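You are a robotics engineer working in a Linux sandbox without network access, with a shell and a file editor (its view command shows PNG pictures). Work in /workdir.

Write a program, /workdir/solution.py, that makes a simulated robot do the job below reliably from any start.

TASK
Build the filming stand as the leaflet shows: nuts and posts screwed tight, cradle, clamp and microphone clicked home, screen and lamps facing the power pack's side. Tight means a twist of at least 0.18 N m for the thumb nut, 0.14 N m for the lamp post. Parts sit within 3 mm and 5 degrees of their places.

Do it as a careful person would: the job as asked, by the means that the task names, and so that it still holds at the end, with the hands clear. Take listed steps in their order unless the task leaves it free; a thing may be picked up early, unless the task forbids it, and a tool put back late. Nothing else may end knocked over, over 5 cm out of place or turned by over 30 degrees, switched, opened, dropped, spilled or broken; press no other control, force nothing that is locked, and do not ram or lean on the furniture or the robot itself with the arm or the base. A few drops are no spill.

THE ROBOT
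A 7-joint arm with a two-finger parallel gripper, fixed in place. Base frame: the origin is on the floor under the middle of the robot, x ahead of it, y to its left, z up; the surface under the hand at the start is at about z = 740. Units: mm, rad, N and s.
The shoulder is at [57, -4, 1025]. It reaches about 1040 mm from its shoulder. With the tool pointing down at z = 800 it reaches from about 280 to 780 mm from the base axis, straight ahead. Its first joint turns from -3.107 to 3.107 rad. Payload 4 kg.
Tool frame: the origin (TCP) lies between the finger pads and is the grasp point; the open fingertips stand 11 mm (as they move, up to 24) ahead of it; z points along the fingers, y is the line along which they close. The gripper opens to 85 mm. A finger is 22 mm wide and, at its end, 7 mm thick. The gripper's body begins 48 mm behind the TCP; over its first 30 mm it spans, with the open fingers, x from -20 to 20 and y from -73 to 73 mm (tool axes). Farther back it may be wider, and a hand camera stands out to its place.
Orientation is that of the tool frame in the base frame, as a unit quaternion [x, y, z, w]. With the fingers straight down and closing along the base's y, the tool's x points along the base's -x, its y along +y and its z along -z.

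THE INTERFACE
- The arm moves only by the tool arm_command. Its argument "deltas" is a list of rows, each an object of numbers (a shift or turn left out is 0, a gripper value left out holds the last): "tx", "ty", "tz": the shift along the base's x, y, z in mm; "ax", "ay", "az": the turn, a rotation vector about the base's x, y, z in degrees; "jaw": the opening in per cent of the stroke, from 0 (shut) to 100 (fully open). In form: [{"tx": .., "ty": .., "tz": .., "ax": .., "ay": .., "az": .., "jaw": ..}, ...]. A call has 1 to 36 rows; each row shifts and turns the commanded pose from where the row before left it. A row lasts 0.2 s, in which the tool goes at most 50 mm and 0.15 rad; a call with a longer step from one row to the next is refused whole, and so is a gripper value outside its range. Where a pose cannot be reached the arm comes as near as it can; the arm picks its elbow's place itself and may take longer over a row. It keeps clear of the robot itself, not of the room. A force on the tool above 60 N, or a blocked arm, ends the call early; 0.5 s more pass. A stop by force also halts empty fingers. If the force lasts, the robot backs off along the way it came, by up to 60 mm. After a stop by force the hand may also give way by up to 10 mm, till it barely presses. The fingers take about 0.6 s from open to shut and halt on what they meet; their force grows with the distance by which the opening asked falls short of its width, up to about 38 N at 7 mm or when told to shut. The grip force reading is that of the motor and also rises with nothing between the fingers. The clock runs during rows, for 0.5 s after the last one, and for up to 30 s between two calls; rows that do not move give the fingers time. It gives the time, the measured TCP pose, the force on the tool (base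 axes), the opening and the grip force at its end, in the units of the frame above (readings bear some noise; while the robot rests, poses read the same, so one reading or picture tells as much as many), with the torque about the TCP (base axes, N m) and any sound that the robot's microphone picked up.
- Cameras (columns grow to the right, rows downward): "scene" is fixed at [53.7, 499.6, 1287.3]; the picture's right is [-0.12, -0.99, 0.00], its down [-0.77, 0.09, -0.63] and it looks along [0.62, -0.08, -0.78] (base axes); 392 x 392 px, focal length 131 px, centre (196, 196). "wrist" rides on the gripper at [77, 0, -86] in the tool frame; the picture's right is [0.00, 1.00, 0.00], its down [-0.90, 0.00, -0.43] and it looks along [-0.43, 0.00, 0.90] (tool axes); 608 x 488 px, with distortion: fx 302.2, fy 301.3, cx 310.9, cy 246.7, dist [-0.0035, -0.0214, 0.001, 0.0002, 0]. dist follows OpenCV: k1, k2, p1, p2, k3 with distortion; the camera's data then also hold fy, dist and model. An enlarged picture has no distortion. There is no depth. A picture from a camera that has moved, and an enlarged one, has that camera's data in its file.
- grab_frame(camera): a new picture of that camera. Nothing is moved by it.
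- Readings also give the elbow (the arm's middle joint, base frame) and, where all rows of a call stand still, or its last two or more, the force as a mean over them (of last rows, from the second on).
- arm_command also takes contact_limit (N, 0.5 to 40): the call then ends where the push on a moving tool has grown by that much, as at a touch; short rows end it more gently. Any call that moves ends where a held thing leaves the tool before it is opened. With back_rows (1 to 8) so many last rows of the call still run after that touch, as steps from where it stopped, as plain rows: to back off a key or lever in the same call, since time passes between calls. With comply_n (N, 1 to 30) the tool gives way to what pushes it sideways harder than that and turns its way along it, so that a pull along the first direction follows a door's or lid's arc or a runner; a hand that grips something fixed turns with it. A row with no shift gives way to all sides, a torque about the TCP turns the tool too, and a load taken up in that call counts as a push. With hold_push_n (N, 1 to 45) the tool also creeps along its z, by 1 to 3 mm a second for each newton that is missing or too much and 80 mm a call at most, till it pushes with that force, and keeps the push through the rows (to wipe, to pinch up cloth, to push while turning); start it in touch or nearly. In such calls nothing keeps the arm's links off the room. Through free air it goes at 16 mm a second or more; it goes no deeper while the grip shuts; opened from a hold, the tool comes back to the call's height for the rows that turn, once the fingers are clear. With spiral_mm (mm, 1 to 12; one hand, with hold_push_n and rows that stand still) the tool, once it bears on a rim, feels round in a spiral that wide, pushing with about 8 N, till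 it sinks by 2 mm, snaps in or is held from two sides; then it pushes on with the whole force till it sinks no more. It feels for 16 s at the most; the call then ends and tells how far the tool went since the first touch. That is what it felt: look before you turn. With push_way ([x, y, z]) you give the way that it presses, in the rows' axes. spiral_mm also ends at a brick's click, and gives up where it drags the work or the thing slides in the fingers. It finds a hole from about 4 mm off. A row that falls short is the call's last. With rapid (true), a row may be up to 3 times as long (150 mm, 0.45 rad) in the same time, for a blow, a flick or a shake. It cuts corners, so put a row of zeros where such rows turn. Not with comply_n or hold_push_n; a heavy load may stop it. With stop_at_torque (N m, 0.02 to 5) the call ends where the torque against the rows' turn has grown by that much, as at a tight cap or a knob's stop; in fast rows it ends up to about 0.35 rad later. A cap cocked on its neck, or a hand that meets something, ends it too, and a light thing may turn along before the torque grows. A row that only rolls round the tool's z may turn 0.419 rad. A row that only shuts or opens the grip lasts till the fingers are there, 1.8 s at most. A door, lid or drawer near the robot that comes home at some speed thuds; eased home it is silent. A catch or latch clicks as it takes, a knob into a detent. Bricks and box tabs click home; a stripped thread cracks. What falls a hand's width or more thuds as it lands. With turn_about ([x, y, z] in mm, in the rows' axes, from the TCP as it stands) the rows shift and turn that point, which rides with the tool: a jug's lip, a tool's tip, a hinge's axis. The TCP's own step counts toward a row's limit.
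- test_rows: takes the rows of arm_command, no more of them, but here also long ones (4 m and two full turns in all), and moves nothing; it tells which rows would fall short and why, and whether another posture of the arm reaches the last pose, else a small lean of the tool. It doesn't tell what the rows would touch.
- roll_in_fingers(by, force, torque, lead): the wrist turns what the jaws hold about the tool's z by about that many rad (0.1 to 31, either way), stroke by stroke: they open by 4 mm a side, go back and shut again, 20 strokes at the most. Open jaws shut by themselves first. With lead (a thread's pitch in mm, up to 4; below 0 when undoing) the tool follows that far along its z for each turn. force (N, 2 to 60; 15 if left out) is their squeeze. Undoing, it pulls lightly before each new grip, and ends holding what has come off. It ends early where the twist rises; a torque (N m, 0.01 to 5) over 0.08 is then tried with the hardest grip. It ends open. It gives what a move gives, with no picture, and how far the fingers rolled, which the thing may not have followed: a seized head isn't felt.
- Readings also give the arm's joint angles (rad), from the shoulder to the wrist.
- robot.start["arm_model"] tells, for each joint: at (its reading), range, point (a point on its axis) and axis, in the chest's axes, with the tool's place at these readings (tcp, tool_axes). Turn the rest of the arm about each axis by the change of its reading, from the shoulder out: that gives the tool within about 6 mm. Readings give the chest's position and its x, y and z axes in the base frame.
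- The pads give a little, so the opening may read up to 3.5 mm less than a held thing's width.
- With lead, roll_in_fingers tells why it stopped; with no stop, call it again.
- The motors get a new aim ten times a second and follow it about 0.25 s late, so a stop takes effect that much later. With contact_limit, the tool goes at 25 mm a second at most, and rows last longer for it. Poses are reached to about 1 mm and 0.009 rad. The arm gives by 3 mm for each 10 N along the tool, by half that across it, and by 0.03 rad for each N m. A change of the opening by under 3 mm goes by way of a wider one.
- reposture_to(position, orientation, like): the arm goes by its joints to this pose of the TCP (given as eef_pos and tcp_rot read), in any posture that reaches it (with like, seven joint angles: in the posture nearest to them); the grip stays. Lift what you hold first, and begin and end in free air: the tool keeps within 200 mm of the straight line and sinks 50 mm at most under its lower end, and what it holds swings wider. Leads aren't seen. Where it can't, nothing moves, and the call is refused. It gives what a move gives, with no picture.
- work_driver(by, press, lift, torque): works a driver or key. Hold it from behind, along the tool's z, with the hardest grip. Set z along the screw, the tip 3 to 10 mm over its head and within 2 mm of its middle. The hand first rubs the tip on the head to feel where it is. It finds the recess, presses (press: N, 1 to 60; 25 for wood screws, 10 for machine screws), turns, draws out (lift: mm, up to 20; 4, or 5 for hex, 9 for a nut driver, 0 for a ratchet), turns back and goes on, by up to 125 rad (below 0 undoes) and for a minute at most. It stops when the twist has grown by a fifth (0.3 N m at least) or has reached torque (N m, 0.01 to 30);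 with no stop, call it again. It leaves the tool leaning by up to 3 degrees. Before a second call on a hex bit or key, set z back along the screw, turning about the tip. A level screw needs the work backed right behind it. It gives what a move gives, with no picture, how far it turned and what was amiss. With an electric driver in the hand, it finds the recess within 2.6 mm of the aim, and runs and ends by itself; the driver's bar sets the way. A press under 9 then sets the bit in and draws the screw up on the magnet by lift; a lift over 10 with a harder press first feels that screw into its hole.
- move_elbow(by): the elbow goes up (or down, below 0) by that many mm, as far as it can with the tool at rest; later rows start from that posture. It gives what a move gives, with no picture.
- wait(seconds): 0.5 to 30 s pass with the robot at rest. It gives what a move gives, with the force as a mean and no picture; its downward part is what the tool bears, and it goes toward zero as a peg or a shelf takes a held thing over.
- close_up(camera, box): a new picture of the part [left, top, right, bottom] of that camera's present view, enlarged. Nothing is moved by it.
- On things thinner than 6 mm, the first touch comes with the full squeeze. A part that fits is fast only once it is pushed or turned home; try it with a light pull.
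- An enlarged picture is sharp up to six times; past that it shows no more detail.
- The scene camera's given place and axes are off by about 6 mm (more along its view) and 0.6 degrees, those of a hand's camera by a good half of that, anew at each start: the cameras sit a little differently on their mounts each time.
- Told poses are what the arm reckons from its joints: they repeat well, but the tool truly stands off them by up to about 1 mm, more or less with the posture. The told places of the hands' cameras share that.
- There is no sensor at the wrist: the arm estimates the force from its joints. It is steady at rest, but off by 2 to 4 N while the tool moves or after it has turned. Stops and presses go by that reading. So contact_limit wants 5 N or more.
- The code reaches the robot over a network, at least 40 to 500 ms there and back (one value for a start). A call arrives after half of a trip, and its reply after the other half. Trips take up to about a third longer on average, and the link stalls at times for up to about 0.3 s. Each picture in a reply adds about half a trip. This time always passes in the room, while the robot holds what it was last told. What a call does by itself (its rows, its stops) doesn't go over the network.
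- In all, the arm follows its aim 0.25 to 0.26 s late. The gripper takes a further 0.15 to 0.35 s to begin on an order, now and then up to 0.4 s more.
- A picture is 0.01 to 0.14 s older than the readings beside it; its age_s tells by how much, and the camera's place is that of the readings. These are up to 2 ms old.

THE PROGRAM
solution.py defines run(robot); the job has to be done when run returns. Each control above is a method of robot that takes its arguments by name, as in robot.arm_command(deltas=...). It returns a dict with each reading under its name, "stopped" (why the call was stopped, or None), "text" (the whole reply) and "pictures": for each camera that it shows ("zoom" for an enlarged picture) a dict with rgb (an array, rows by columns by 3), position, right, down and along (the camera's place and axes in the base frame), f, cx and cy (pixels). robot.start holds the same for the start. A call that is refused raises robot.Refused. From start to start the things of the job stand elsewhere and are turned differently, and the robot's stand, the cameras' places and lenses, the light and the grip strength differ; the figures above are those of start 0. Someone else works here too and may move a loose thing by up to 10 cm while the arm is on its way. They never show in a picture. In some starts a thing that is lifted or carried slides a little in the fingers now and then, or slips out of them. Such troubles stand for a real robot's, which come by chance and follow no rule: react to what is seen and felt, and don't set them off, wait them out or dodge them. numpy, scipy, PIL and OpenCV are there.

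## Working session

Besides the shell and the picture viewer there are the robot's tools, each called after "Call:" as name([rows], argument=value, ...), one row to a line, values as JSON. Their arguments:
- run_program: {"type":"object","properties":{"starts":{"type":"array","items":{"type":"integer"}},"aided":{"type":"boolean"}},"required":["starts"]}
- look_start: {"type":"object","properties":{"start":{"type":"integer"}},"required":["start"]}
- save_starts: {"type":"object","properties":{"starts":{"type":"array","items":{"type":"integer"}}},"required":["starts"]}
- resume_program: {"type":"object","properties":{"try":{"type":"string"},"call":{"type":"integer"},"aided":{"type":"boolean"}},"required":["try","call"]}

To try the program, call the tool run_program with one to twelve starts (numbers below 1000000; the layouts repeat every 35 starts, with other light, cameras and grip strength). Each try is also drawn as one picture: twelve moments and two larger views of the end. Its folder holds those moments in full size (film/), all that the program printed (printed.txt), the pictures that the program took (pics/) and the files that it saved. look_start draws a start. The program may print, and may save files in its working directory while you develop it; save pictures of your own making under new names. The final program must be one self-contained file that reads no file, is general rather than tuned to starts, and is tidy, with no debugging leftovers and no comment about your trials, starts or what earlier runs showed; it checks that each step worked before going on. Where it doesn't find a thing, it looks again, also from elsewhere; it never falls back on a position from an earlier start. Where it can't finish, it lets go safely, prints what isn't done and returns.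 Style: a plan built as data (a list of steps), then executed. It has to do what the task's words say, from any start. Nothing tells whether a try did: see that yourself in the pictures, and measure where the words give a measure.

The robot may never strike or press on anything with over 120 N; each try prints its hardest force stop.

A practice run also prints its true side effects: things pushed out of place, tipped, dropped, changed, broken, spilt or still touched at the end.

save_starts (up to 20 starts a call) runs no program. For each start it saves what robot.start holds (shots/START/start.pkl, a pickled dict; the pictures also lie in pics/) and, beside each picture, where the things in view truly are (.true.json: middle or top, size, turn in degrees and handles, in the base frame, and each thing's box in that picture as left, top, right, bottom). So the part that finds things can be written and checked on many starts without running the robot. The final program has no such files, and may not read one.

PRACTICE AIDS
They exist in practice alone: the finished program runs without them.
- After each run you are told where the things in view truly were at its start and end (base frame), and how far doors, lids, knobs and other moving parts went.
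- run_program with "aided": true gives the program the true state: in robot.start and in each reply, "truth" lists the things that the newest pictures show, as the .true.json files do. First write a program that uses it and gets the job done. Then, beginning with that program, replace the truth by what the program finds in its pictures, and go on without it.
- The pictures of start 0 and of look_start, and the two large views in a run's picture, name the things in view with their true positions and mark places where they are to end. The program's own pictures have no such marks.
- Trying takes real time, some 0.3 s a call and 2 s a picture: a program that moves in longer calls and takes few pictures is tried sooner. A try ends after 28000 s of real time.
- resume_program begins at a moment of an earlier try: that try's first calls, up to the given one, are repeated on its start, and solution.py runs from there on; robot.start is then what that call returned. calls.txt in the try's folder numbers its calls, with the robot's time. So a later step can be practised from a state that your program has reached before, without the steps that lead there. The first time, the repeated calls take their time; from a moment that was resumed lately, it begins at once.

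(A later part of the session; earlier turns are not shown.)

```bash
cd /workdir && cat src/a_geometry.py src/b_models.py
```

```text
"""Builds the filming stand of the leaflet with a one-armed robot and its wrist camera.

Every thing is known as a small solid model. Its pose is found by laying the model's
outline on the edges in the pictures. PLAN lists the leaflet's steps; run() works it off.
Lengths are in mm and angles in degrees; a pose is a 4 x 4 matrix.
"""
from contextlib import suppress
from dataclasses import dataclass, field
from functools import cached_property

import cv2
import numpy as np
from scipy.spatial import ConvexHull
from scipy.spatial.transform import Rotation


# ---------------------------------------------------------------- poses

UP = np.array([0.0, 0.0, 1.0])


def shift(x=0.0, y=0.0, z=0.0):
    pose = np.eye(4)
    pose[:3, 3] = x, y, z
    return pose


def turn(x=0.0, y=0.0, z=0.0):
    """The pose that turns by this rotation vector."""
    pose = np.eye(4)
    pose[:3, :3] = cv2.Rodrigues(np.radians([x, y, z]).astype(float))[0]
    return pose


def inverse(pose):
    back = np.eye(4)
    back[:3, :3] = pose[:3, :3].T
    back[:3, 3] = -pose[:3, 3] @ pose[:3, :3]
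    return back


def carry(pose, points):
    """Points given in the pose's own frame, in the outer frame."""
    return np.asarray(points, float) @ pose[:3, :3].T + pose[:3, 3]


def rotation_vector(pose):
    return Rotation.from_matrix(pose[:3, :3]).as_rotvec(degrees=True)


def difference(pose, origin):
    """Shift and rotation vector, in the outer axes, that lead from origin to pose."""
    return np.r_[pose[:3, 3] - origin[:3, 3], rotation_vector(pose @ inverse(origin))]


def heading(vector):
    return float(np.degrees(np.arctan2(vector[1], vector[0])))


def wrapped(angle, period=360.0):
    return (angle + period / 2) % period - period / 2


def angle_between(a, b):
    return float(np.degrees(np.arctan2(np.linalg.norm(np.cross(a, b)), np.dot(a, b))))


def turn_onto(a, b):
    """The least turn that brings the direction a onto b."""
    axis = np.cross(a, b)
    return turn(*(axis / length(axis) if length(axis) > 1e-9 else np.array([1.0, 0, 0])) * angle_between(a, b))


def length(vector):
    return float(np.linalg.norm(vector))


def thinned(rows, count):
    """At most count of the rows, evenly spread."""
    return rows if len(rows) <= count else rows[((np.arange(count) + 0.5) * len(rows) / count).astype(int)]


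# ---------------------------------------------------------------- solid models

class Solid:
    """A convex piece of a thing. A mark (a hole or a print) is a flat piece on a surface."""

    def __init__(self, corners, colour=None, mark=False, drawn=True):
        self.corners = np.asarray(corners, float)
        self.colour, self.mark, self.drawn = colour, mark, drawn
        hull = ConvexHull(self.corners)
        self.planes = hull.equations[np.unique(hull.equations.round(4), axis=0, return_index=True)[1]]
        self.triangles = self.corners[hull.simplices]
        self.normals = hull.equations[:, :3]
        self.edges = [(*self.corners[np.delete(hull.simplices[i], k)], self.normals[i], self.normals[j])
                      for i, neighbours in enumerate(hull.neighbors) for k, j in enumerate(neighbours)
                      if drawn and j > i and self.normals[i] @ self.normals[j] < 0.9999]

    def moved(self, pose):
        return Solid(carry(pose, self.corners), self.colour, self.mark, self.drawn)

    def hides(self, points, eye):
        """Which of the points lie behind or within this piece, seen from the eye."""
        height = points @ self.planes[:, :3].T + self.planes[:, 3] + 0.03
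        rise = (eye - points) @ self.planes[:, :3].T
        crossing = -height / np.where(np.abs(rise) < 1e-9, 1e-9, rise)
        enters = np.where(rise <= -1e-9, crossing, 0).max(axis=1)
        leaves = np.where(rise > -1e-9, crossing, 1).min(axis=1)
        return np.maximum(enters, 0) < leaves


class Shape:
    """A thing's pieces, with sample points on their edges and on their faces."""

    def __init__(self, solids, spacing):
        self.solids = solids
        corners = np.vstack([s.corners for s in solids])
        self.corners = corners[ConvexHull(corners).vertices]
        self.low, self.high = corners.min(axis=0), corners.max(axis=0)
        self.middle = (self.low + self.high) / 2
        self.radius = np.linalg.norm(corners - self.middle, axis=1).max()
        self._sample_edges(spacing)
        self._sample_faces()
        self.skin = np.vstack([corners, self.points, self.spots, *[s.corners.mean(axis=0) for s in solids]])

    def _sample_edges(self, spacing):
        rows = []
        for solid in self.solids:
            for a, b, one, other in solid.edges:
                span = length(b - a)
                if span < 0.3 or (solid.mark and max(one[2], other[2]) < 0.9):
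                    continue
                count = max(1, round(span / spacing))
                rows += [np.r_[a + (b - a) * (i + 0.5) / count, (b - a) / count, one, other] for i in range(count)]
        self.points, self.strokes, self.one_side, self.other_side = np.split(np.array(rows), 4, axis=1)
        self.sharp = (self.one_side * self.other_side).sum(axis=1) < 0.8

    def _sample_faces(self, count=500):
        solids = [s for s in self.solids if s.colour] or self.solids
        triangles = np.vstack([s.triangles for s in solids])
        areas = np.linalg.norm(np.cross(triangles[:, 1] - triangles[:, 0], triangles[:, 2] - triangles[:, 0]), axis=1)
        chosen = np.searchsorted(np.cumsum(areas) / areas.sum(), (np.arange(count) + 0.5) / count)
        shares = np.random.default_rng(0).dirichlet([1, 1, 1], count)
        self.spots = (triangles[chosen] * shares[:, :, None]).sum(axis=1)
        self.spot_normals = np.vstack([s.normals for s in solids])[chosen]
        self.spot_colours = np.array([s.colour for s in solids for _ in s.normals])[chosen]

    def hides(self, points, eye):
        hidden = np.zeros(len(points), bool)
        for solid in self.solids:
            hidden[~hidden] = solid.hides(points[~hidden], eye)
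        return hidden

    def outline(self, eye):
        """Points and strokes of the edges that are seen from the eye."""
        sight = eye - self.points
        one = (sight * self.one_side).sum(axis=1) > 0
        other = (sight * self.other_side).sum(axis=1) > 0
        drawn = np.flatnonzero((one != other) | (one & self.sharp))
        drawn = drawn[~self.hides(self.points[drawn], eye)]
        return self.points[drawn], self.strokes[drawn]

    def surface(self, eye):
        """Points and colours of the faces that are seen from the eye."""
        facing = np.flatnonzero(((eye - self.spots) * self.spot_normals).sum(axis=1) > 0)
        facing = facing[~self.hides(self.spots[facing], eye)]
        return self.spots[facing], self.spot_colours[facing]

    def distance(self, points):
        """About how far the points are from the thing; never more than they truly are."""
        return np.min([(points @ s.planes[:, :3].T + s.planes[:, 3]).max(axis=1)
                       for s in self.solids if not s.mark], axis=0)


def box(xs, ys, zs, colour=None):
    return Solid([(x, y, z) for x in xs for y in ys for z in zs], colour)


def slab(long, wide, corner, zs, colour=None):
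    """A box about the z axis with rounded upright edges."""
    arc = np.radians(np.linspace(0, 90, 5))
    return Solid([(sx * (long / 2 - corner * (1 - np.cos(a))), sy * (wide / 2 - corner * (1 - np.sin(a))), z)
                  for sx in (-1, 1) for sy in (-1, 1) for a in arc for z in zs], colour)


def lathe(profile, colour=None, at=(0.0, 0.0), sides=24, mark=False):
    """An upright round piece with this list of (radius, height)."""
    angles = np.arange(sides) * 2 * np.pi / sides
    return Solid([(at[0] + r * np.cos(a), at[1] + r * np.sin(a), z) for r, z in profile for a in angles], colour, mark)


def disc(radius, z, colour=None, at=(0.0, 0.0), sides=24):
    return lathe([(radius, z - 0.1), (radius, z + 0.1)], colour, at, sides, mark=True)


def lid(long, wide, z, colour):
    return Solid(box((-long / 2, long / 2), (-wide / 2, wide / 2), (z - 0.1, z + 0.1)).corners, colour, drawn=False)


def mirrored(solids, axis=0):
    """The pieces together with their mirror images."""
    flip = np.eye(4)
    flip[axis, axis] = -1
    return list(solids) + [s.moved(flip) for s in solids]



# ---------------------------------------------------------------- the things
# A thing's origin lies in the middle of the face that it finally rests on; its front is at -y.

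FOOT = Shape([slab(229.8, 129.8, 12, (0, 14), "plain"),
              *mirrored([lathe([(3.8, 14), (3.8, 70.7), (2.8, 71.7)], at=(94, 28))]),
              *[s.moved(shift(-30, -36)) for s in mirrored([*mirrored([box((15, 43.5), (15.7, 18.5), (14, 19.6))], 1),
                                                           box((40.7, 43.5), (-18.5, 18.5), (14, 19.6))])],
              lathe([(18.4, 14), (18.4, 18.8)], at=(55, -36)), disc(15.7, 18.8, at=(55, -36))], 3.0)
REMOTE = Shape([lathe([(14.9, 0), (14.9, 14.8)], "yellow"), disc(7.3, 14.8, "grey")], 1.5)
PACK = Shape([slab(79.8, 29.8, 5, (0, 23.9), "teal")], 2.0)
SPACER = Shape([lathe([(10.95, 0), (10.95, 34.8)], "grey"), disc(4.6, 34.8, "dark")], 1.5)
BAR = Shape([slab(326, 30, 8, (0, 7.8), "red"),
             *mirrored([lathe([(2.9, 8), (2.9, 16), (2.0, 17)], at=(148, 0)),
                        disc(4.5, 7.8, at=(94, 0)), disc(4.15, 7.8, at=(40, 0))])], 3.0)
NUT = Shape([lathe([(13.9, 5), (13.9, 14.9)], "yellow", sides=12), lathe([(9, 0), (9, 5)], sides=12),
             disc(4.25, 14.9, "dark", sides=12)], 1.5)
POST = Shape([lathe([(11.45, 0), (11.45, 44.6)], "dark", sides=12), lathe([(4, 44.6), (4, 53), (2.45, 55.5)])], 1.5)
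CRADLE = Shape([slab(138, 22, 4, (0, 5), "dark"),
                *mirrored([box((61, 65.3), (-8.6, 8.6), (5, 45), "dark"),
                           *mirrored([box((55, 65.3), (4.6, 8.6), (5, 45), "dark")], 1),
                           lathe([(2.7, -7), (3.7, -5.5), (3.7, 0)], at=(40, 0), sides=12)])], 2.0)
LAMP = Shape([slab(56, 26, 3, (0, 47.8), "grey"), lid(55, 25, 47.8, "white"), box((-28, 28), (-19.6, -13), (0, 4)),
              *mirrored([box((25.6, 28), (-17, -13.4), (4, 43)), box((22, 28), (-19.6, -17), (4, 43))])], 1.5)
PHONE = Shape([piece.moved(shift(z=28.4) @ turn(x=90)) for piece in (
    slab(119.8, 56.8, 6.5, (-4, 4), "any"), box((-2.8, 0.8), (-12, 14), (4, 4.1)), box((53.5, 55.1), (-7, 8), (4, 4.1)),
    *[lathe([(5.4, -4.5), (5.4, -4.4)], at=(x, 15.4)) for x in (-34.2, -48.2)])], 2.0)
FILTER = Shape([box((-24.8, 24.8), (-1.15, 1.15), (0, 43), "wood"),
                box((-10.8, 10.8), (-1.15, 1.15), (42, 58.2), "wood")], 1.5)
CLAMP = Shape([slab(49.8, 17.4, 2, (0, 4.5), "dark"), *mirrored([box((-24, 24), (4.4, 8.7), (-8, 0), "dark")], 1),
               lathe([(7.7, 4.5), (7.7, 15)], "yellow"), disc(5.5, 15, "dark")], 1.5)
MICROPHONE = Shape([lathe([(9.4, 0), (9.4, 22)], "any"), lathe([(8, 22), (8, 36), (5.55, 40)], "grey"),
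                    lathe([(2.7, -9), (3.8, -7.5), (3.8, 0)])], 1.5)
WINDSCREEN = Shape([lathe([(14.9, 0), (14.9, 23.8), (7.7, 31.2)], "blue")], 1.5)

BAR_REST = Shape([slab(200, 50, 3, (0, 3), "dark"), *mirrored([box((57, 63), (-25, 25), (3, 11), "dark")])], 3.0)
CRADLE_BLOCK = Shape([slab(175, 50, 4, (0, 12), "wood"), lid(170, 26, 12, "any")], 2.5)
PHONE_BLOCK = Shape([slab(150, 50, 3, (0, 6), "wood"), box((-67.2, 67.2), (-10.2, 10.2), (6, 20), "wood")], 2.5)
FILTER_BLOCK = Shape([slab(160, 50, 3, (0, 6), "wood"), *mirrored([box((11, 73), (-7, 7), (6, 20), "wood")])], 2.5)
PUCK = Shape([lathe([(19.95, 0), (19.95, 13.9)], "wood")], 1.5)
BAR_ROOM = Shape([box((-185, 185), (0, 52), (0, 150))], 20.0)
LEAFLET = Shape([box((-210, 210), (0, 297), (0, 1), "printed").moved(shift(z=4) @ turn(x=60.5))], 8.0)

# A finger, from the middle of its pad's tip, and the rest of the hand, in the tool's frame.
PAD = Shape([box((-11, 11), (0, 1.45), (-36.8, 0)), box((-11, 11), (1.45, 6.5), (-36.8, 0))], 1.5)
LINKS = Shape([box((-7.5, 7.5), (6.6, 13), (-42, -6)), box((-19.5, 19.5), (1.6, 14), (-62, -38)),
               Solid([(x, y, z) for x in (-14, 14) for y, z in ((12, -40), (32, -43), (34, -60), (12, -60))])], 4.0)
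FINGER = Shape(PAD.solids + LINKS.solids, 4.0)
PALM = Shape([box((-20, 20), (-72, 72), (-100, -50)), lathe([(38, -100), (46, -140), (46, -330)], sides=12),
              box((62, 98), (-14, 14), (-120, -80)), box((-56, -30), (-17, 17), (-122, -76)),
              box((30, 82), (-46, 46), (-170, -135))], 8.0)


def fingertip(opening):
    """How far the fingertips stand ahead of the TCP; they swing on an arc."""
    return np.sqrt(57.15 ** 2 - (opening / 2 - 5.5) ** 2) - 32.4


def finger_poses(opening):
    return [turn(z=side) @ shift(0, opening / 2, fingertip(opening)) for side in (0, 180)]


@dataclass(eq=False)
class Grip:
    """The fingers close on this point of a part, along one of these ways, their tips depth beyond it."""
    point: tuple
    depth: float
    width: float
    ways: list
    cost: float = 0.0


@dataclass(eq=False)
class Kind:
    """A sort of thing. After a turn by period about its z it is the same again (0: it is round)."""
    name: str
    shape: Shape
    period: float
    grips: tuple = ()
    count: int = 1
    two_faced: bool = False

    @property
    def twins(self):
        return [turn(z=angle) for angle in range(0, 360, self.period or 15)]

    @cached_property
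    def stances(self):
        """The poses in which it can rest on the level z = 0."""
        corners, centre = self.shape.corners, self.shape.spots.mean(axis=0)
        planes = ConvexHull(corners).equations
        depths = -(planes[:, :3] @ centre + planes[:, 3])
        sides = [turn(z=90 + angle)[:3, 0] for angle in range(0, max(self.period, 1), 90)]
        found = []
        for way in (-UP, *sides, UP):
            face = np.argmax(planes[:, :3] @ way / depths)
            pose = shift(z=-planes[face, 3]) @ turn_onto(planes[face, :3], -UP)
            placed = carry(pose, corners)
            if min(cv2.minAreaRect(placed[placed[:, 2] < 0.3, :2].astype(np.float32))[1]) > 0.12 * depths[face]:
                found.append(pose)
        return found


ALL_ROUND, ON_FLATS, LENGTHWISE, CROSSWISE = ([turn(z=angle)[:3, 0] for angle in range(first, 360, step)]
                                              for first, step in ((0, 15), (15, 30), (0, 180), (90, 180)))
KINDS = {kind.name: kind for kind in [
    Kind("foot", FOOT, 360),
    Kind("leaflet", LEAFLET, 360),
    Kind("bar rest", BAR_REST, 180),
    Kind("cradle block", CRADLE_BLOCK, 180),
    Kind("phone block", PHONE_BLOCK, 180),
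    Kind("filter block", FILTER_BLOCK, 180),
    Kind("microphone block", PUCK, 0),
    Kind("remote", REMOTE, 0, (Grip((0, 0, 11), 3.5, 30, ALL_ROUND),)),
    Kind("power pack", PACK, 180, (Grip((0, 0, 17), 8, 30, CROSSWISE), Grip((0, 0, 17), 8, 80, LENGTHWISE, 20))),
    Kind("spacer", SPACER, 0, (Grip((0, 0, 25), 10, 22, ALL_ROUND),), 2),
    Kind("cross bar", BAR, 180, (Grip((0, 0, 4), 7, 30, CROSSWISE),)),
    Kind("thumb nut", NUT, 30, (Grip((0, 0, 10), 6, 27, ON_FLATS),), 2),
    Kind("lamp post", POST, 30, (Grip((0, 0, 33), 11, 22.2, ON_FLATS),), 2),
    Kind("cradle", CRADLE, 180, (Grip((0, 0, 2.5), 1.7, 22, CROSSWISE),
                                 *[Grip((x, 0, 32), 8, 10.3, LENGTHWISE, 60) for x in (-60.15, 60.15)])),
    Kind("lamp", LAMP, 360, (Grip((0, 0, 36), 10, 56, LENGTHWISE), Grip((0, 0, 36), 10, 26.4, CROSSWISE, 12)), 2, True),
    Kind("phone", PHONE, 360, (*[Grip((x, 0, 44), 11, 8, CROSSWISE, abs(x) / 2) for x in (0, -24, 24, -36, 36)],
                               *[Grip((x, 0, 28.4), 6, 56.8, [UP, -UP], 60) for x in (-42, 42)]), 1, True),
    Kind("filter", FILTER, 180, (Grip((0, 0, 52), 5.5, 2.3, CROSSWISE), Grip((0, 0, 49), 5.5, 21.6, LENGTHWISE, 30)), 2, True),
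    Kind("clamp", CLAMP, 180, (Grip((0, 0, 0), 5, 17.4, CROSSWISE), Grip((0, 0, 2), 5, 49.8, LENGTHWISE, 20))),
    Kind("microphone", MICROPHONE, 0, (Grip((0, 0, 14), 8, 18.8, ALL_ROUND),)),
    Kind("windscreen", WINDSCREEN, 0, (Grip((0, 0, 15), 8, 30, ALL_ROUND),)),
]}


@dataclass(eq=False)
class Group:
    """What is looked for as one: things at their poses above a point of the table, turned within a fan of headings."""
    members: tuple
    fan: float
    unseen: tuple = ()

    @cached_property
    def shape(self):
        spacing = max(1.5, max(KINDS[name].shape.radius for name, _ in self.members) / 35)
        return Shape([s.moved(pose) for name, pose in self.members for s in KINDS[name].shape.solids], spacing)


def alone(name):
    return Group(((name, shift(z=-KINDS[name].shape.low[2])),), KINDS[name].period)


GROUPS = {name: alone(name) for name in ("foot", "cradle block", "remote", "power pack", "spacer", "thumb nut",
                                         "lamp post", "lamp", "clamp", "windscreen")} | {
    "leaflet": Group((("leaflet", shift()),), 50),
    "cross bar": Group((("cross bar", shift(z=11)),), 180, (("bar rest", shift()),)),
    "phone": Group((("phone block", shift()), ("phone", shift(z=6))), 360),
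    "filter": Group((("filter block", shift()), ("filter", shift(-42, 0, 6)), ("filter", shift(42, 0, 6))), 180),
    "microphone": Group((("microphone block", shift()), ("microphone", shift(z=14))), 0),
}
```

```bash
cd /workdir && cat src/c_vision.py
```

```text
# ---------------------------------------------------------------- pictures

CAMERA_IN_TOOL = shift(76.8, 0, -86.7) @ turn(y=-25.5) @ turn(z=90)


class Mount:
    """How the wrist camera truly sits, against its told pose."""

    def __init__(self):
        self.pose = np.eye(4)


def camera_pose(picture):
    pose = shift(*picture["position"])
    pose[:3, :3] = Rotation.from_matrix(np.c_[picture["right"], picture["down"], picture["along"]]).as_matrix()
    return pose


def table_colour(rgb):
    """The colour of the picture's light, greyish ground."""
    pixels = rgb[::4, ::4].reshape(-1, 3) + 1
    richness = np.ptp(pixels, axis=1) / pixels.max(axis=1)
    pixels = pixels[richness <= max(0.3, np.percentile(richness, 20))]
    value = pixels.mean(axis=1)
    return np.median(pixels[value > 0.6 * np.percentile(value, 90)], axis=0)


class View:
    """An enlarged (hence undistorted) picture of the wrist camera."""

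    def __init__(self, picture, mount, opening):
        self.rgb = picture["rgb"]
        self.size = np.array(self.rgb.shape[1::-1])
        self.focal = picture["f"]
        self.centre = np.array([picture["cx"], picture["cy"]]) - 0.5
        self.told = camera_pose(picture)
        self.tool = self.told @ inverse(CAMERA_IN_TOOL)
        self.mount = mount
        self.fingers = [(FINGER, self.tool @ pose) for pose in finger_poses(opening)]
        self.tone = np.log(cv2.GaussianBlur(self.rgb.astype(np.float32), (0, 0), 0.8) + 20)
        self.grain = float(np.median(np.abs(self.tone[:, 2:] - self.tone[:, :-2]))) / 2

    @property
    def pose(self):
        return self.told @ self.mount.pose

    @cached_property
    def colours(self):
        """For each colour's name, where the picture shows it."""
        plain = cv2.GaussianBlur(self.rgb.astype(np.float32), (0, 0), 1.2)
        hue, richness, value = cv2.split(cv2.cvtColor(plain / table_colour(plain), cv2.COLOR_RGB2HSV))

        def tint(low, high, least):
            return ((hue - low) % 360 < high - low) & (richness > least) & (value > 0.2)

        masks = {"red": tint(-20, 18, 0.3), "wood": tint(16, 40, 0.17), "yellow": tint(36, 66, 0.15) | (value > 1.5),
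                 "teal": tint(160, 200, 0.12), "blue": tint(205, 245, 0.2), "white": (richness < 0.13) & (value > 1.15),
                 "grey": (richness < 0.3) & (value > 0.28), "dark": value < 0.72, "plain": richness < 0.3,
                 "printed": cv2.blur(np.max(self.ridges, axis=0), (41, 41)) > 90, "any": value >= 0}
        return {name: mask.astype(np.uint8) for name, mask in masks.items()}

    @cached_property
    def ridges(self):
        """How clear an edge there is at each pixel (0 to 255), for each of eight directions."""
        dx, dy = (cv2.Sobel(self.tone, cv2.CV_32F, *order) / 8 for order in ((1, 0), (0, 1)))
        lean = [cv2.GaussianBlur(part.mean(axis=2), (0, 0), 1.0) for part in (dy * dy - dx * dx, -2 * dx * dy)]
        power, direction = np.hypot(*lean), np.degrees(np.arctan2(lean[1], lean[0])) / 2
        clear = 255 * power / (power + (0.012 + 1.5 * self.grain) ** 2)
        return [(clear * (np.abs(wrapped(direction - 22.5 * i, 180)) < 20)).astype(np.uint8) for i in range(8)]

    def eye(self, frame):
        return carry(inverse(frame), self.pose[:3, 3])

    def project(self, points):
        """Pixels and depths of points in the base frame."""
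        local = carry(inverse(self.pose), points)
        depth = np.maximum(local[..., 2], 1.0)
        return local[..., :2] / depth[..., None] * self.focal + self.centre, depth

    def ground(self, pixels, z):
        """Where the rays through these pixels meet the level z."""
        pose = self.pose
        rays = np.c_[(pixels - self.centre) / self.focal, np.ones(len(pixels))] @ pose[:3, :3].T
        return pose[:3, 3] + rays * ((z - pose[2, 3]) / np.minimum(rays[:, 2:], -1e-3))

    def shows(self, points, screens=()):
        """Which points are in the picture and not behind one of the screens, (shape, pose) each."""
        pixels, _ = self.project(points)
        seen = ((pixels > 2) & (pixels < self.size - 3)).all(axis=-1)
        for shape, pose in screens:
            seen[seen] = ~shape.hides(carry(inverse(pose), points[seen]), self.eye(pose))
        return seen

    def sample(self, image, pixels):
        flat = pixels.reshape(len(pixels), -1, 2).astype(np.float32)
        found = cv2.remap(image, flat, None, cv2.INTER_LINEAR, borderMode=cv2.BORDER_REPLICATE)
        return found.reshape(pixels.shape[:-1] + image.shape[2:])


class Trace:
    """A model's outline in one view, with the picture's edges within reach (mm) across it."""

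    def __init__(self, view, shape, pose, reach, screens=()):
        points, strokes = shape.outline(view.eye(pose))
        points, strokes = carry(pose, points), strokes @ pose[:3, :3].T
        seen = view.shows(points, screens)
        self.share = seen.mean() if len(seen) else 0.0
        self.points = points[seen]
        if not seen.any():
            return
        self.pixels, depth = view.project(self.points)
        along = view.project(self.points + strokes[seen])[0] - self.pixels
        self.weights = np.linalg.norm(along, axis=1) + 1e-6
        along /= self.weights[:, None]
        self.weights /= self.weights.mean()
        across = along[:, ::-1] * [-1, 1]
        self.scale = view.focal / np.median(depth)
        slant = -((self.pixels - view.centre) * across).sum(axis=1) / view.focal
        self.slopes = np.c_[across, slant] @ view.pose[:3, :3].T * (view.focal / depth)[:, None]
        self._find_edges(view, along, across, int(reach * self.scale) + 4)

    def _find_edges(self, view, along, across, span):
        steps = np.arange(-span - 2.0, span + 3)
        grid = (self.pixels[:, None, None] + across[:, None, None] * steps[None, :, None, None]
                + along[:, None, None] * np.array([-2.0, 0, 2])[None, None, :, None])
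        tone = view.sample(view.tone, grid)
        profile = tone.mean(axis=2)
        slope = np.sqrt((((profile[:, 2:] - profile[:, :-2]) / 2) ** 2).mean(axis=2))
        skew = np.sqrt((((tone[:, 2:-2, 2] - tone[:, 2:-2, 0]) / 4) ** 2).mean(axis=2))
        before, here, after = slope[:, :-2], slope[:, 1:-1], slope[:, 2:]
        peak = (here > before) & (here >= after)
        self.offsets = steps[2:-2] + peak * (after - before) / np.maximum(4 * here - 2 * before - 2 * after, 1e-9)
        clear = np.maximum(here - 1.2 * skew - 1.2 * view.grain, 0) ** 2
        self.strengths = peak * clear / (clear + (0.008 + view.grain) ** 2)
        self.contrasts = np.minimum(here / 0.1, 1) ** 0.5

    def pull(self, moved, blur):
        """For each point, how far (pixels) the edges near it are, and how much that counts."""
        misses = self.offsets - moved[:, None]
        near = self.strengths * self.contrasts * np.exp(-0.5 * (misses / blur) ** 2)
        total = near.sum(axis=1) + 1e-9
        return (near * misses).sum(axis=1) / total, self.weights * total / (total + 0.25)

    def hits(self):
        """For each point, how well an edge lies on it, from 0 to 1."""
        slack = 0.7 + 0.35 * self.scale
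        return (self.strengths * np.exp(-0.5 * (self.offsets / slack) ** 2)).max(axis=1)


def leverage(trace, frame):
    """How far the outline moves across itself (pixels) for shifts and turns in the frame's axes."""
    slopes = trace.slopes @ frame[:3, :3]
    return np.c_[slopes, np.radians(np.cross(carry(inverse(frame), trace.points), slopes))]


def nudge(change):
    return shift(*change[:3]) @ turn(*change[3:])


def solve(terms, spread, strayed, blur):
    """The change that lays the traces on their edges; terms are (trace, leverage) each.

    spread tells how uncertain each unknown was, strayed how far it has been changed so far.
    """
    stiffness = 1 / np.maximum(spread, 1e-4) ** 2
    change = np.zeros(len(spread))
    for _ in range(4):
        matrix, vector = np.diag(stiffness), -stiffness * (strayed + change)
        for trace, lever in terms:
            width = max(blur * trace.scale, 0.8)
            misses, weights = trace.pull(lever @ change, width)
            weighted = lever.T * weights / (width ** 2 * max(3.0, len(weights) / 60))
            matrix += weighted @ lever
            vector += weighted @ misses
        change += np.linalg.solve(matrix, vector)
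    return change


def blurs(reach):
    """Ever narrower widths (mm) in which an edge draws the outline."""
    return [b for b in (5.0, 3.2, 2.0, 1.3, 0.8, 0.5) if b <= reach * 0.7] + [0.35, 0.3]


def fit(shape, pose, views, spread, reach=3.0, screens=(), frame=None):
    """Refines a pose. spread: how far it may be off, as shifts and turns in the frame's axes."""
    frame = pose if frame is None else frame
    within = inverse(frame) @ pose
    strayed = np.zeros(6)
    for blur in blurs(reach):
        traces = [Trace(v, shape, frame @ within, 3 * blur, [*v.fingers, *screens]) for v in views]
        change = solve([(t, leverage(t, frame)) for t in traces if t.share], np.array(spread, float), strayed, blur)
        strayed += change
        frame = frame @ nudge(change)
    return frame @ within


def edge_match(shape, pose, view, screens=()):
    """The share of the outline that lies on edges, and the share of it that is in view."""
    trace = Trace(view, shape, pose, 0.8, [*view.fingers, *screens])
    return (float(np.average(trace.hits(), weights=trace.weights)) if trace.share else 0.0), trace.share


def likeness(shape, pose, views, screens=()):
    """How well the views show the shape in this pose, from 0 to 1, by its edges and its colours."""
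    scores, weights = [0.0], [0.03]
    for view in views:
        edges, share = edge_match(shape, pose, view, screens)
        spots, colours = shape.surface(view.eye(pose))
        spots = carry(pose, spots)
        seen = view.shows(spots, [*view.fingers, *screens])
        if share and seen.any():
            columns, rows = view.project(spots[seen])[0].round().astype(int).T
            names, counts = np.unique(colours[seen], return_counts=True)
            agreed = [view.colours[name][rows, columns][colours[seen] == name].mean() for name in names]
            scores.append(edges * np.average(agreed, weights=np.sqrt(counts)))
            weights.append(share ** 2)
    return float(np.average(scores, weights=weights))


def search_step(shape):
    return float(np.clip(shape.radius / 14, 3, 10))


def candidates(shape, stance, period, view, middle, radius, count):
    """Rough poses, within radius of middle, in which the view may show the shape.

    stance gives its tilt and height; after a turn by period about the vertical it looks the same.
    """
    step = search_step(shape)
    ticks = np.arange(-radius, radius + step, step)
    places = np.stack(np.meshgrid(ticks, ticks, [0.0]), axis=-1).reshape(-1, 3)
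    places = places[np.linalg.norm(places, axis=1) < radius + step] + [middle[0], middle[1], 0]
    places = places[view.shows(places + stance[:3, 3])]
    if not len(places):
        return []
    size = int(0.5 * step * view.focal / np.median(view.project(places + stance[:3, 3])[1])) * 2 + 1
    brush = cv2.getStructuringElement(cv2.MORPH_ELLIPSE, (size, size))
    ridges = np.array([cv2.blur(cv2.dilate(ridge, brush), (size, size)) for ridge in view.ridges])
    colours = {name: cv2.dilate(view.colours[name], brush) for name in set(shape.spot_colours)}

    def look_up(image, points, unseen, *layers):
        pixels = view.project(points)[0].round().astype(int)
        kept = np.clip(pixels, 0, view.size - 1)
        return np.where((kept == pixels).all(axis=-1), image[(*layers, kept[..., 1], kept[..., 0])], unseen)

    found = []
    for yaw in np.linspace(0, period, int(np.radians(period) * shape.radius / (1.6 * step)) + 1, endpoint=False):
        pose = turn(z=yaw) @ stance
        spots, names = shape.surface(carry(inverse(pose), [0, 0, 5000]))
        left, agreed = places, np.ones(len(places))
        for name in sorted(set(names), key=lambda n: colours[n].mean()):
            some = carry(pose, thinned(spots[names == name], 14))
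            hopeful = look_up(colours[name], left[:, None] + thinned(some, 3), 0.7).mean(axis=1) > 0.4
            left, agreed = left[hopeful], agreed[hopeful]
            agreed = agreed * look_up(colours[name], left[:, None] + some, 0.7).mean(axis=1)
            left, agreed = left[agreed > 0.6], agreed[agreed > 0.6]
        tiles = (left[:, :2] // (25 * step)) @ [1000, 1]
        for tile in np.unique(tiles):
            here = left[tiles == tile]
            typical = shift(*here.mean(axis=0)) @ pose
            points, strokes = (thinned(a, 70) for a in shape.outline(view.eye(typical)))
            along = view.project(carry(typical, points + strokes))[0] - view.project(carry(typical, points))[0]
            layers = np.round(np.arctan2(along[:, 1], along[:, 0]) * 8 / np.pi).astype(int) % 8
            edges = look_up(ridges, here[:, None] + carry(pose, points), 70, layers)
            scores = np.average(edges, axis=1, weights=np.linalg.norm(along, axis=1)) * agreed[tiles == tile]
            found.append((scores.max(), shift(*here[scores.argmax()]) @ pose))
    best = []
    for _, pose in sorted(found, key=lambda item: -item[0])[:60]:
        if all(length(pose[:3, 3] - other[:3, 3]) > 4 * step or length(difference(pose, other)[3:]) > 40 for other in best):
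            best.append(pose)
    return best[:count]


def settle(shape, pose, views, reach, screens=(), slide=None, rise=0.0, tilt=0.0, spin=None):
    """Refines the pose of a thing that may be off by about reach; it rises and tilts only as far as is told."""
    slide = reach if slide is None else slide
    spin = np.degrees(reach / shape.radius) if spin is None else spin
    return fit(shape, pose, views, (slide, slide, rise, tilt, tilt, spin), reach, screens, shift(*pose[:3, 3]))


def red_strips(view, level):
    """Middles of the red patches that, at this level, have about the cross bar's size; the likeliest first."""
    red, green, blue = cv2.split(view.rgb.astype(np.float32) + 4)
    found = []
    for ratio in (1.5, 2.0, 2.6):
        mask = (red > ratio * np.maximum(green, blue)) & (green - blue < 0.22 * (red - blue))
        _, labels, sizes, _ = cv2.connectedComponentsWithStats(mask.astype(np.uint8))
        for label in np.flatnonzero(sizes[1:, cv2.CC_STAT_AREA] >= 20) + 1:
            points = view.ground(np.argwhere(labels == label)[:, ::-1], level)
            middle, sides, _ = cv2.minAreaRect(points[:, :2].astype(np.float32))
            miss = np.abs(np.sort(sides)[::-1] - (BAR.high - BAR.low)[:2]) @ [1 / 60, 1 / 15]
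            found.append((miss, np.array([*middle, level])))
    return [middle for miss, middle in sorted(found, key=lambda item: item[0]) if miss < 3]


def calibrate(mount, sightings, reach):
    """Refines the mount and the poses together; sightings are (shape, pose, views, spread, screens) each."""
    poses = [pose for _, pose, *_ in sightings]
    spread = np.r_[np.hstack([s[3] for s in sightings]), 4, 4, 4, 0.5, 0.5, 0.5]
    strayed = np.zeros(len(spread))
    for blur in blurs(reach) + [0.2]:
        terms = []
        for i, (shape, _, views, _, screens) in enumerate(sightings):
            for view in views:
                trace = Trace(view, shape, poses[i], 3 * blur, screens or view.fingers)
                if trace.share:
                    lever = np.zeros((len(trace.points), len(spread)))
                    lever[:, 6 * i:6 * i + 6] = leverage(trace, poses[i])
                    lever[:, -6:] = -leverage(trace, view.pose)
                    terms.append((trace, lever))
        change = solve(terms, spread, strayed, blur)
        strayed += change
        poses = [pose @ nudge(change[6 * i:6 * i + 6]) for i, pose in enumerate(poses)]
        mount.pose = mount.pose @ nudge(change[-6:])
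    return poses
```

```bash
cd /workdir && cat src/d_arm.py src/e_scene.py
```

```text
# ---------------------------------------------------------------- the arm

SHOULDER = np.array([60.0, 0.0, 1025.0])
UPPER_ARM, FOREARM, HAND_LENGTH = 421.0, 314.5, 310.0
FULL_OPENING = 85.2
FELL_SHORT = "it fell short"


class Trouble(Exception):
    """Something did not go as meant."""


def bearing(point):
    return heading(point - SHOULDER)


def pointing_down(yaw):
    """The tool's orientation with the fingers straight down and the camera looking toward this heading."""
    return turn(z=yaw) @ turn(y=180)


def polar(pose, roll_near=-180.0):
    """A tool pose as bearing, distance, height, roll and two leans, all as the shoulder has them."""
    local = turn(z=-bearing(pose[:3, 3])) @ shift(*-SHOULDER) @ pose
    lean = rotation_vector(turn_onto(-UP, local[:3, 2]))
    roll = heading(-(turn(*-lean) @ local)[:3, 0])
    return np.array([bearing(pose[:3, 3]), local[0, 3], local[2, 3], roll_near + wrapped(roll - roll_near), *lean[:2]])


def from_polar(values):
    around, out, height, roll, sideways, forward = values
    return shift(*SHOULDER) @ turn(z=around) @ shift(out, 0, height) @ turn(sideways, forward) @ pointing_down(roll)


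def wrist_of(pose):
    return carry(pose, [0, 0, -HAND_LENGTH]) - SHOULDER


def reachable(pose, stretch=727.0):
    wrist = wrist_of(pose)
    span = length(wrist)
    if not (258 < span < stretch and length(wrist[:2]) > 120 and abs(polar(pose)[3] + 180) < 165):
        return False
    dip = np.arcsin(wrist[2] / span) - np.arccos((span ** 2 + FOREARM ** 2 - UPPER_ARM ** 2) / (2 * span * FOREARM))
    forearm = np.r_[wrist[:2] / length(wrist[:2]) * np.cos(dip), np.sin(dip)]
    return angle_between(forearm, pose[:3, 2]) < 112


def drawn_in(pose, stretch=727.0):
    """The pose, shifted toward the shoulder as far as the arm's length wants."""
    wrist = wrist_of(pose)
    excess = max(0.0, 1 - np.sqrt(max(stretch ** 2 - wrist[2] ** 2, 1.0)) / length(wrist[:2]))
    return shift(*-excess * wrist[:2]) @ pose


def pointing_at(point, distance, roll):
    """A tool pose that points at the point from this far, as upright as the arm's reach allows."""
    for lean in sorted(range(-55, 31, 5), key=abs):
        pose = shift(*point) @ turn(z=bearing(point)) @ turn(y=lean) @ pointing_down(roll) @ shift(z=-distance)
        if reachable(pose, 715):
            return pose
    return None


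def straight(start, goal, step):
    """Poses from start (not among them) to goal, at most step mm apart."""
    change = difference(goal, start)
    count = int(max(length(change[:3]) / step, length(change[3:]) / min(8.0, step))) + 1
    return [shift(*(start[:3, 3] + change[:3] * i / count)) @ turn(*(change[3:] * i / count)) @ shift(*-start[:3, 3]) @ start
            for i in range(1, count + 1)]


class Arm:
    """The robot, moved by tool poses."""

    def __init__(self, robot):
        self.robot = robot
        self.mount = Mount()
        self.lens = robot.start["pictures"]["wrist"]
        self.reply = robot.start
        self.offset = camera_pose(self.lens) @ inverse(CAMERA_IN_TOOL)[:, 3] - [*robot.start["eef_pos"], 1]
        self.pose = self.measured()
        self.heard = ""

    @property
    def opening(self):
        return self.reply["gripper_width"]

    def measured(self):
        pose = shift(*(self.reply["eef_pos"] + self.offset[:3]))
        pose[:3, :3] = Rotation.from_quat(self.reply["tcp_rot"]).as_matrix()
        return pose

    def ask(self, control, **arguments):
        try:
            return getattr(self.robot, control)(**arguments)
        except self.robot.Refused as refusal:
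            raise Trouble(f"the robot refused: {refusal}") from refusal

    def call(self, control, **arguments):
        self.reply = self.ask(control, **arguments)
        self.pose = self.measured()
        self.heard += self.reply["text"]
        return self.reply

    def pause(self):
        self.call("wait", seconds=0.5)

    def is_at(self, pose):
        miss = difference(self.measured(), pose)
        return length(miss[:3]) < 6 and length(miss[3:]) < 3

    def follow(self, poses, opening=None, opening_row=0, **options):
        """Leads the tool through the poses, one a row. Tells why it stopped short, if it did."""
        for first in range(0, len(poses), 36):
            chunk = poses[first:first + 36]
            rows = [dict(zip(("tx", "ty", "tz", "ax", "ay", "az"), difference(pose, before).round(4).tolist()))
                    for before, pose in zip([self.pose, *chunk], chunk)]
            if opening is not None and not first:
                rows[opening_row]["jaw"] = float(np.clip(100 * opening / FULL_OPENING, 0, 100))
            if self.call("arm_command", deltas=rows, **options)["stopped"]:
                return self.reply["stopped"]
            if "hold_push_n" not in options:
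                if not self.is_at(chunk[-1]):
                    self.pause()
                if not self.is_at(chunk[-1]):
                    return FELL_SHORT
                self.pose = chunk[-1]
        return None

    def move(self, goal, step=20.0, **options):
        return self.follow(straight(self.pose, goal, step), **options)

    def stay(self, rows=1, **options):
        return self.follow([self.pose] * rows, **options)

    def ease(self, goal, force=9.0):
        """Goes gently to the goal and tells whether it got there; a first stop may be just a push letting up."""
        return any(not self.move(goal, 5, contact_limit=force) for _ in range(2))

    def roll(self, angle, advance, **options):
        """Turns the tool about its own axis while it advances along it."""
        shares = np.linspace(0, 1, int(abs(angle) / 23) + 2)[1:]
        return self.follow([self.pose @ turn(z=angle * s) @ shift(z=advance * s) for s in shares], **options)

    def unfold(self):
        """Brings an arm that is bent over backward into the usual posture, with its first joint toward the tool."""
        joints, around = self.reply["joint angles"], bearing(self.pose[:3, 3])
        if min(joints[1::2]) < 0 and abs(wrapped(np.degrees(joints[0]) + around)) > 60 or min(joints[3::2]) < 0:
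            pose = shift(*self.pose[:3, 3]) @ shift(z=60) @ pointing_down(around - 90)
            self.call("reposture_to", position=pose[:3, 3].tolist(),
                      orientation=Rotation.from_matrix(pose[:3, :3]).as_quat().tolist(),
                      like=[float(-np.radians(around)), 0.3, 0, 1.4, 0, 1.4, 1.6])

    def swing(self, start, goal):
        """Poses on a bow about the shoulder from start (not among them) to goal."""
        first, last = polar(start, np.degrees(self.reply["joint angles"][6]) - 180), polar(goal)
        count = 1
        while True:
            poses = [drawn_in(from_polar(values)) for values in np.linspace(first, last, count + 1)]
            steps = np.array([difference(b, a) for a, b in zip(poses, poses[1:])])
            excess = max(np.linalg.norm(steps[:, :3], axis=1).max() / 44, np.linalg.norm(steps[:, 3:], axis=1).max() / 7.8)
            if excess <= 1:
                return poses[1:]
            count = int(count * excess) + 1

    def picture(self, points=None, margin=6.0):
        """A view of these points and margin mm around them; with none, of all that is ahead of the fingers."""
        size = np.array(self.lens["rgb"].shape[1::-1])
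        frame = size * [[0.15, 0], [0.87, 0.72]]
        if points is not None:
            local = carry(inverse(self.pose @ CAMERA_IN_TOOL @ self.mount.pose), points)
            scale = self.lens["f"] / np.maximum(local[:, 2:], 30)
            pixels = local[:, :2] * scale + [self.lens["cx"], self.lens["cy"]]
            low, high = np.clip([(pixels - margin * scale).min(axis=0), (pixels + margin * scale).max(axis=0)], 0, size)
            half = size * max(((high - low) / size).max(), 0.2) / 2
            middle = np.clip((low + high) / 2, half, size - half)
            frame = np.array([middle - half, middle + half])
        reply = self.ask("close_up", camera="wrist", box=frame.round().astype(int).ravel().tolist())
        view = View(reply["pictures"]["zoom"], self.mount, self.opening)
        log("   picture: pose off by", difference(view.tool, self.pose))  #dev
        self.pose = view.tool
        self.offset[:3] += 0.2 * (view.tool[:3, 3] - self.reply["eef_pos"] - self.offset[:3])
        return view


# ---------------------------------------------------------------- what is known of the table

PRESENT, PLAIN = 0.4, 0.55  # shares of a matching outline: from where a thing may be there, and where it plainly is


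@dataclass(eq=False)
class Thing:
    """holder: what it sits in or on; upset: it may lie at any slant; bad_grasps: tool poses that failed on it."""
    kind: Kind
    pose: np.ndarray
    holder: object = None
    fitted: bool = False
    upset: bool = False
    bad_grasps: list = field(default_factory=list)

    @property
    def on_stand(self):
        return self.holder is not None and self.holder.fitted

    @property
    def body(self):
        return self.kind.shape, self.pose

    @property
    def middle(self):
        return carry(self.pose, self.kind.shape.middle)

    @property
    def corners(self):
        return carry(self.pose, self.kind.shape.corners)


def gap(bodies, others, enough=25.0):
    """The least distance between two sets of bodies, (shape, pose) each; enough, if it is more."""
    for shape, pose in bodies:
        for other, other_pose in others:
            between = inverse(pose) @ other_pose
            if length(carry(between, other.middle) - shape.middle) - shape.radius - other.radius < enough:
                for one, points in ((shape, carry(between, other.skin)), (other, carry(inverse(between), shape.skin))):
                    near = points[np.maximum(one.low - points, points - one.high).max(axis=1) < enough]
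                    enough = min(enough, one.distance(near).min(initial=enough))
    return enough


def passes(bodies, way, others):
    """Whether the bodies can be shifted through these offsets and keep 2 mm, or the gap they have, from the others."""
    stops = np.vstack([np.linspace(a, b, int(length(b - a) / 10) + 2)[1:] for a, b in zip([0 * UP, *way], way)])
    swept = [(shape, shift(*stop) @ pose) for stop in stops for shape, pose in bodies]
    return all(gap(swept, [other], 2) > gap(bodies, [other], 2.4) - 0.5 for other in others)


def lowest(bodies):
    return min(carry(pose, shape.corners)[:, 2].min() for shape, pose in bodies)


def hand(pose, *openings):
    return [(PALM, pose)] + [(FINGER, pose @ finger) for opening in openings
                             for finger in finger_poses(min(opening, FULL_OPENING))]


class Scene:
    """level is the table's height, front the heading of the foot's long side."""

    def __init__(self):
        self.level = 740.0
        self.front = 0.0
        self.things = []

    def named(self, name):
        return [thing for thing in self.things if thing.kind.name == name]

    def loose(self, name=None):
        """The parts that are still to be fitted."""
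        return [part for part in self.things if part.kind.grips and not part.fitted and name in (None, part.kind.name)]

    def lacks(self, name):
        return len(self.named(name)) < KINDS[name].count

    def bodies(self, *apart):
        return [thing.body for thing in self.things if thing not in apart]

    def riders(self, thing):
        """All that sits in or on the thing."""
        return [each for rider in self.things if rider.holder is thing for each in (rider, *self.riders(rider))]

    def place(self, thing, pose):
        for rider in self.riders(thing):
            rider.pose = pose @ inverse(thing.pose) @ rider.pose
        thing.pose = pose

    def forget(self, thing):
        """Drops the thing and its riders from what is known, and tells them."""
        gone = [thing, *self.riders(thing)]
        self.things = [other for other in self.things if other not in gone]
        return gone

    def screens(self, body, views, *apart):
        """The bodies that may stand between this one and the camera."""
        shape, pose = body
        sights = np.vstack([np.linspace(carry(pose, shape.middle), view.pose[:3, 3], 20) for view in views])
        return [(other, at) for other, at in self.bodies(*apart)
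                if other.distance(carry(inverse(at), sights)).min() < shape.radius + 5]

    def whole(self, thing):
        """The thing's shape together with all that sits on it."""
        riders = [rider for rider in self.riders(thing) if not rider.upset]
        solids = [solid.moved(inverse(thing.pose) @ rider.pose) for rider in riders for solid in rider.kind.shape.solids]
        return Shape(thing.kind.shape.solids + solids, 2.5) if riders else thing.kind.shape

    def match(self, thing, views):
        """The share of the thing's outline that lies on edges in the views, and the share of it that they show."""
        screens = self.screens(thing.body, views, thing)
        matches, shares = np.transpose([edge_match(*thing.body, view, screens) for view in views])
        return np.average(matches, weights=shares + 1e-6), shares.mean()

    def measure(self, thing, views, reach, least=PRESENT, **freedom):
        """Corrects the pose of a thing and its riders by the views, unless it matches them by under least."""
        shape, before = self.whole(thing), thing.pose
        if not thing.kind.period and abs(before[2, 2]) > 0.9:
            freedom["spin"] = 0
        screens = self.screens((shape, before), views, thing, *self.riders(thing))
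        self.place(thing, settle(shape, before, views, reach, screens, **freedom))
        match, share = self.match(thing, views)
        log("   measure", thing.kind.name, len(views), difference(thing.pose, before), match, self.match(thing, views[-1:]), snap(views[-1], (shape, thing.pose), screens))  #dev
        if match < least or share < 0.12:
            self.place(thing, before)
        return match

    def is_gone(self, thing, views):
        """Whether the views show the thing's place without it."""
        match, share = self.match(thing, views)
        return (share > 0.3 and match < PLAIN and self.measure(thing, views, 1.5, PLAIN) < PLAIN
                and self.measure(thing, views, 4, PLAIN) < PRESENT)

    def tell_front(self, thing, views):
        """Turns the thing's pose round if the views show its marks on the other side."""
        screens = self.screens(thing.body, views, thing)
        poses = [settle(thing.kind.shape, thing.pose @ turn(z=angle), views, 2, screens) for angle in (0, 180)]
        log("   front", thing.kind.name, [round(likeness(thing.kind.shape, pose, views, screens), 2) for pose in poses], brief(poses[0]))  #dev
        thing.pose = max(poses, key=lambda pose: likeness(thing.kind.shape, pose, views, screens))

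    def review(self, views, middle, radius):
        """Checks the loose parts near middle against the views; forgets those that are gone, and tells them."""
        gone = []
        for part in self.loose():
            if part in self.things and length(part.middle - middle) < radius:
                block_gone = part.holder and not part.on_stand and self.is_gone(part.holder, views)
                if self.is_gone(part, views):
                    gone += self.forget(part.holder if block_gone else part)
        return [thing for thing in gone if thing.kind.grips]

    def sightings(self, shape, stance, fan, views, middle, radius):
        """Poses, with their scores, in which the views show the shape within radius of middle."""
        found = []
        for view in views:
            for pose in candidates(shape, turn(z=self.front - fan / 2) @ stance, fan, view, middle, radius, 3):
                pose = settle(shape, pose, [view], search_step(shape))
                known = any(length(pose[:3, 3] - other[:3, 3]) < 2 and (fan < 360 or pose[:3, 0] @ other[:3, 0] > 0)
                            for _, other in found)
                if not known and likeness(shape, pose, [view]) > 0.3:
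                    showing = [v for v in views if v is view or v.shows(pose[None, :3, 3])[0]]
                    pose = settle(shape, pose, showing, 2.0)
                    found.append((likeness(shape, pose, showing, self.screens((shape, pose), showing)), pose))
        return found

    def scan(self, names, views, middle, radius):
        """Looks for those of the named groups that are missing, and notes what it finds."""
        found = [(score, pose, GROUPS[name]) for name in names if self.lacks(name) for score, pose in self.sightings(
            GROUPS[name].shape, shift(z=self.level), GROUPS[name].fan, views, middle, radius)]
        for score, pose, group in sorted(found, key=lambda item: -item[0]):
            things = [Thing(KINDS[name], pose @ at) for name, at in group.unseen + group.members]
            if score > 0.42 and self.lacks(things[0].kind.name) and gap([(group.shape, pose)], self.bodies(), 0) > -2:
                log("   found", group.members[0][0], score, brief(pose))  #dev
                self.things.append(things[0])
                for thing in sorted(things[1:], key=lambda t: -likeness(*t.body, views, [things[0].body])):
                    if self.lacks(thing.kind.name):
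                        thing.holder = things[0]
                        self.things.append(thing)
        for block in self.named("cradle block"):
            top = self.level + CRADLE_BLOCK.high[2]
            self.scan_for(KINDS["cradle"], [shift(z=top), shift(z=top - CRADLE.low[2])], views, block.middle, 70, block)

    def scan_for(self, kind, stances, views, middle, radius, holder=None):
        """Notes a missing part in the likeliest of these stances."""
        if not self.lacks(kind.name):
            return
        found = [(score, pose) for stance in stances for score, pose in self.sightings(
            kind.shape, stance, kind.period if abs(stance[2, 2]) > 0.99 else 360, views, middle, radius)
            if gap([(kind.shape, pose)], self.bodies(holder), 0) > -3]
        score, pose = max(found, key=lambda item: item[0], default=(0, None))
        log("   scan for", kind.name, [(round(s, 2), brief(p)) for s, p in sorted(found, key=lambda i: -i[0])[:4]])  #dev
        if score > 0.38:
            self.things.append(Thing(kind, pose, holder))

    def scan_fallen(self, kind, views, middle, radius):
        """Looks for a missing part on the table and on the foot, whichever way up it lies."""
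        levels = self.level, self.level + FOOT.solids[0].corners[:, 2].max()
        self.scan_for(kind, [shift(z=level) @ stance for level in levels for stance in kind.stances], views, middle, radius)

    def free_places(self, part):
        """Points on the table among the known things, the roomiest and handiest first."""
        rim = ConvexHull([thing.middle[:2] for thing in self.things if thing.kind.name != "leaflet"])
        ticks = [np.arange(low, high, 20) for low, high in zip(rim.min_bound, rim.max_bound)]
        places = np.stack(np.meshgrid(*ticks, [self.level]), axis=-1).reshape(-1, 3)
        places = places[(places[:, :2] @ rim.equations[:, :2].T + rim.equations[:, 2]).max(axis=1) < -15]
        taken = self.bodies(part) + [(BAR_ROOM, foot.pose) for foot in self.named("foot")]
        room = np.min([shape.distance(carry(inverse(pose), places + 5 * UP)) for shape, pose in taken], axis=0)
        out = np.linalg.norm((places - SHOULDER)[:, :2], axis=1)
        merit = (np.minimum(room, part.kind.shape.radius + 50) - np.maximum(np.abs(out - 570) - 90, 0)
                 - np.linalg.norm(places - part.middle, axis=1) / 30)
        return [places[i] for i in np.argsort(-merit) if room[i] > part.kind.shape.radius + 8]
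```

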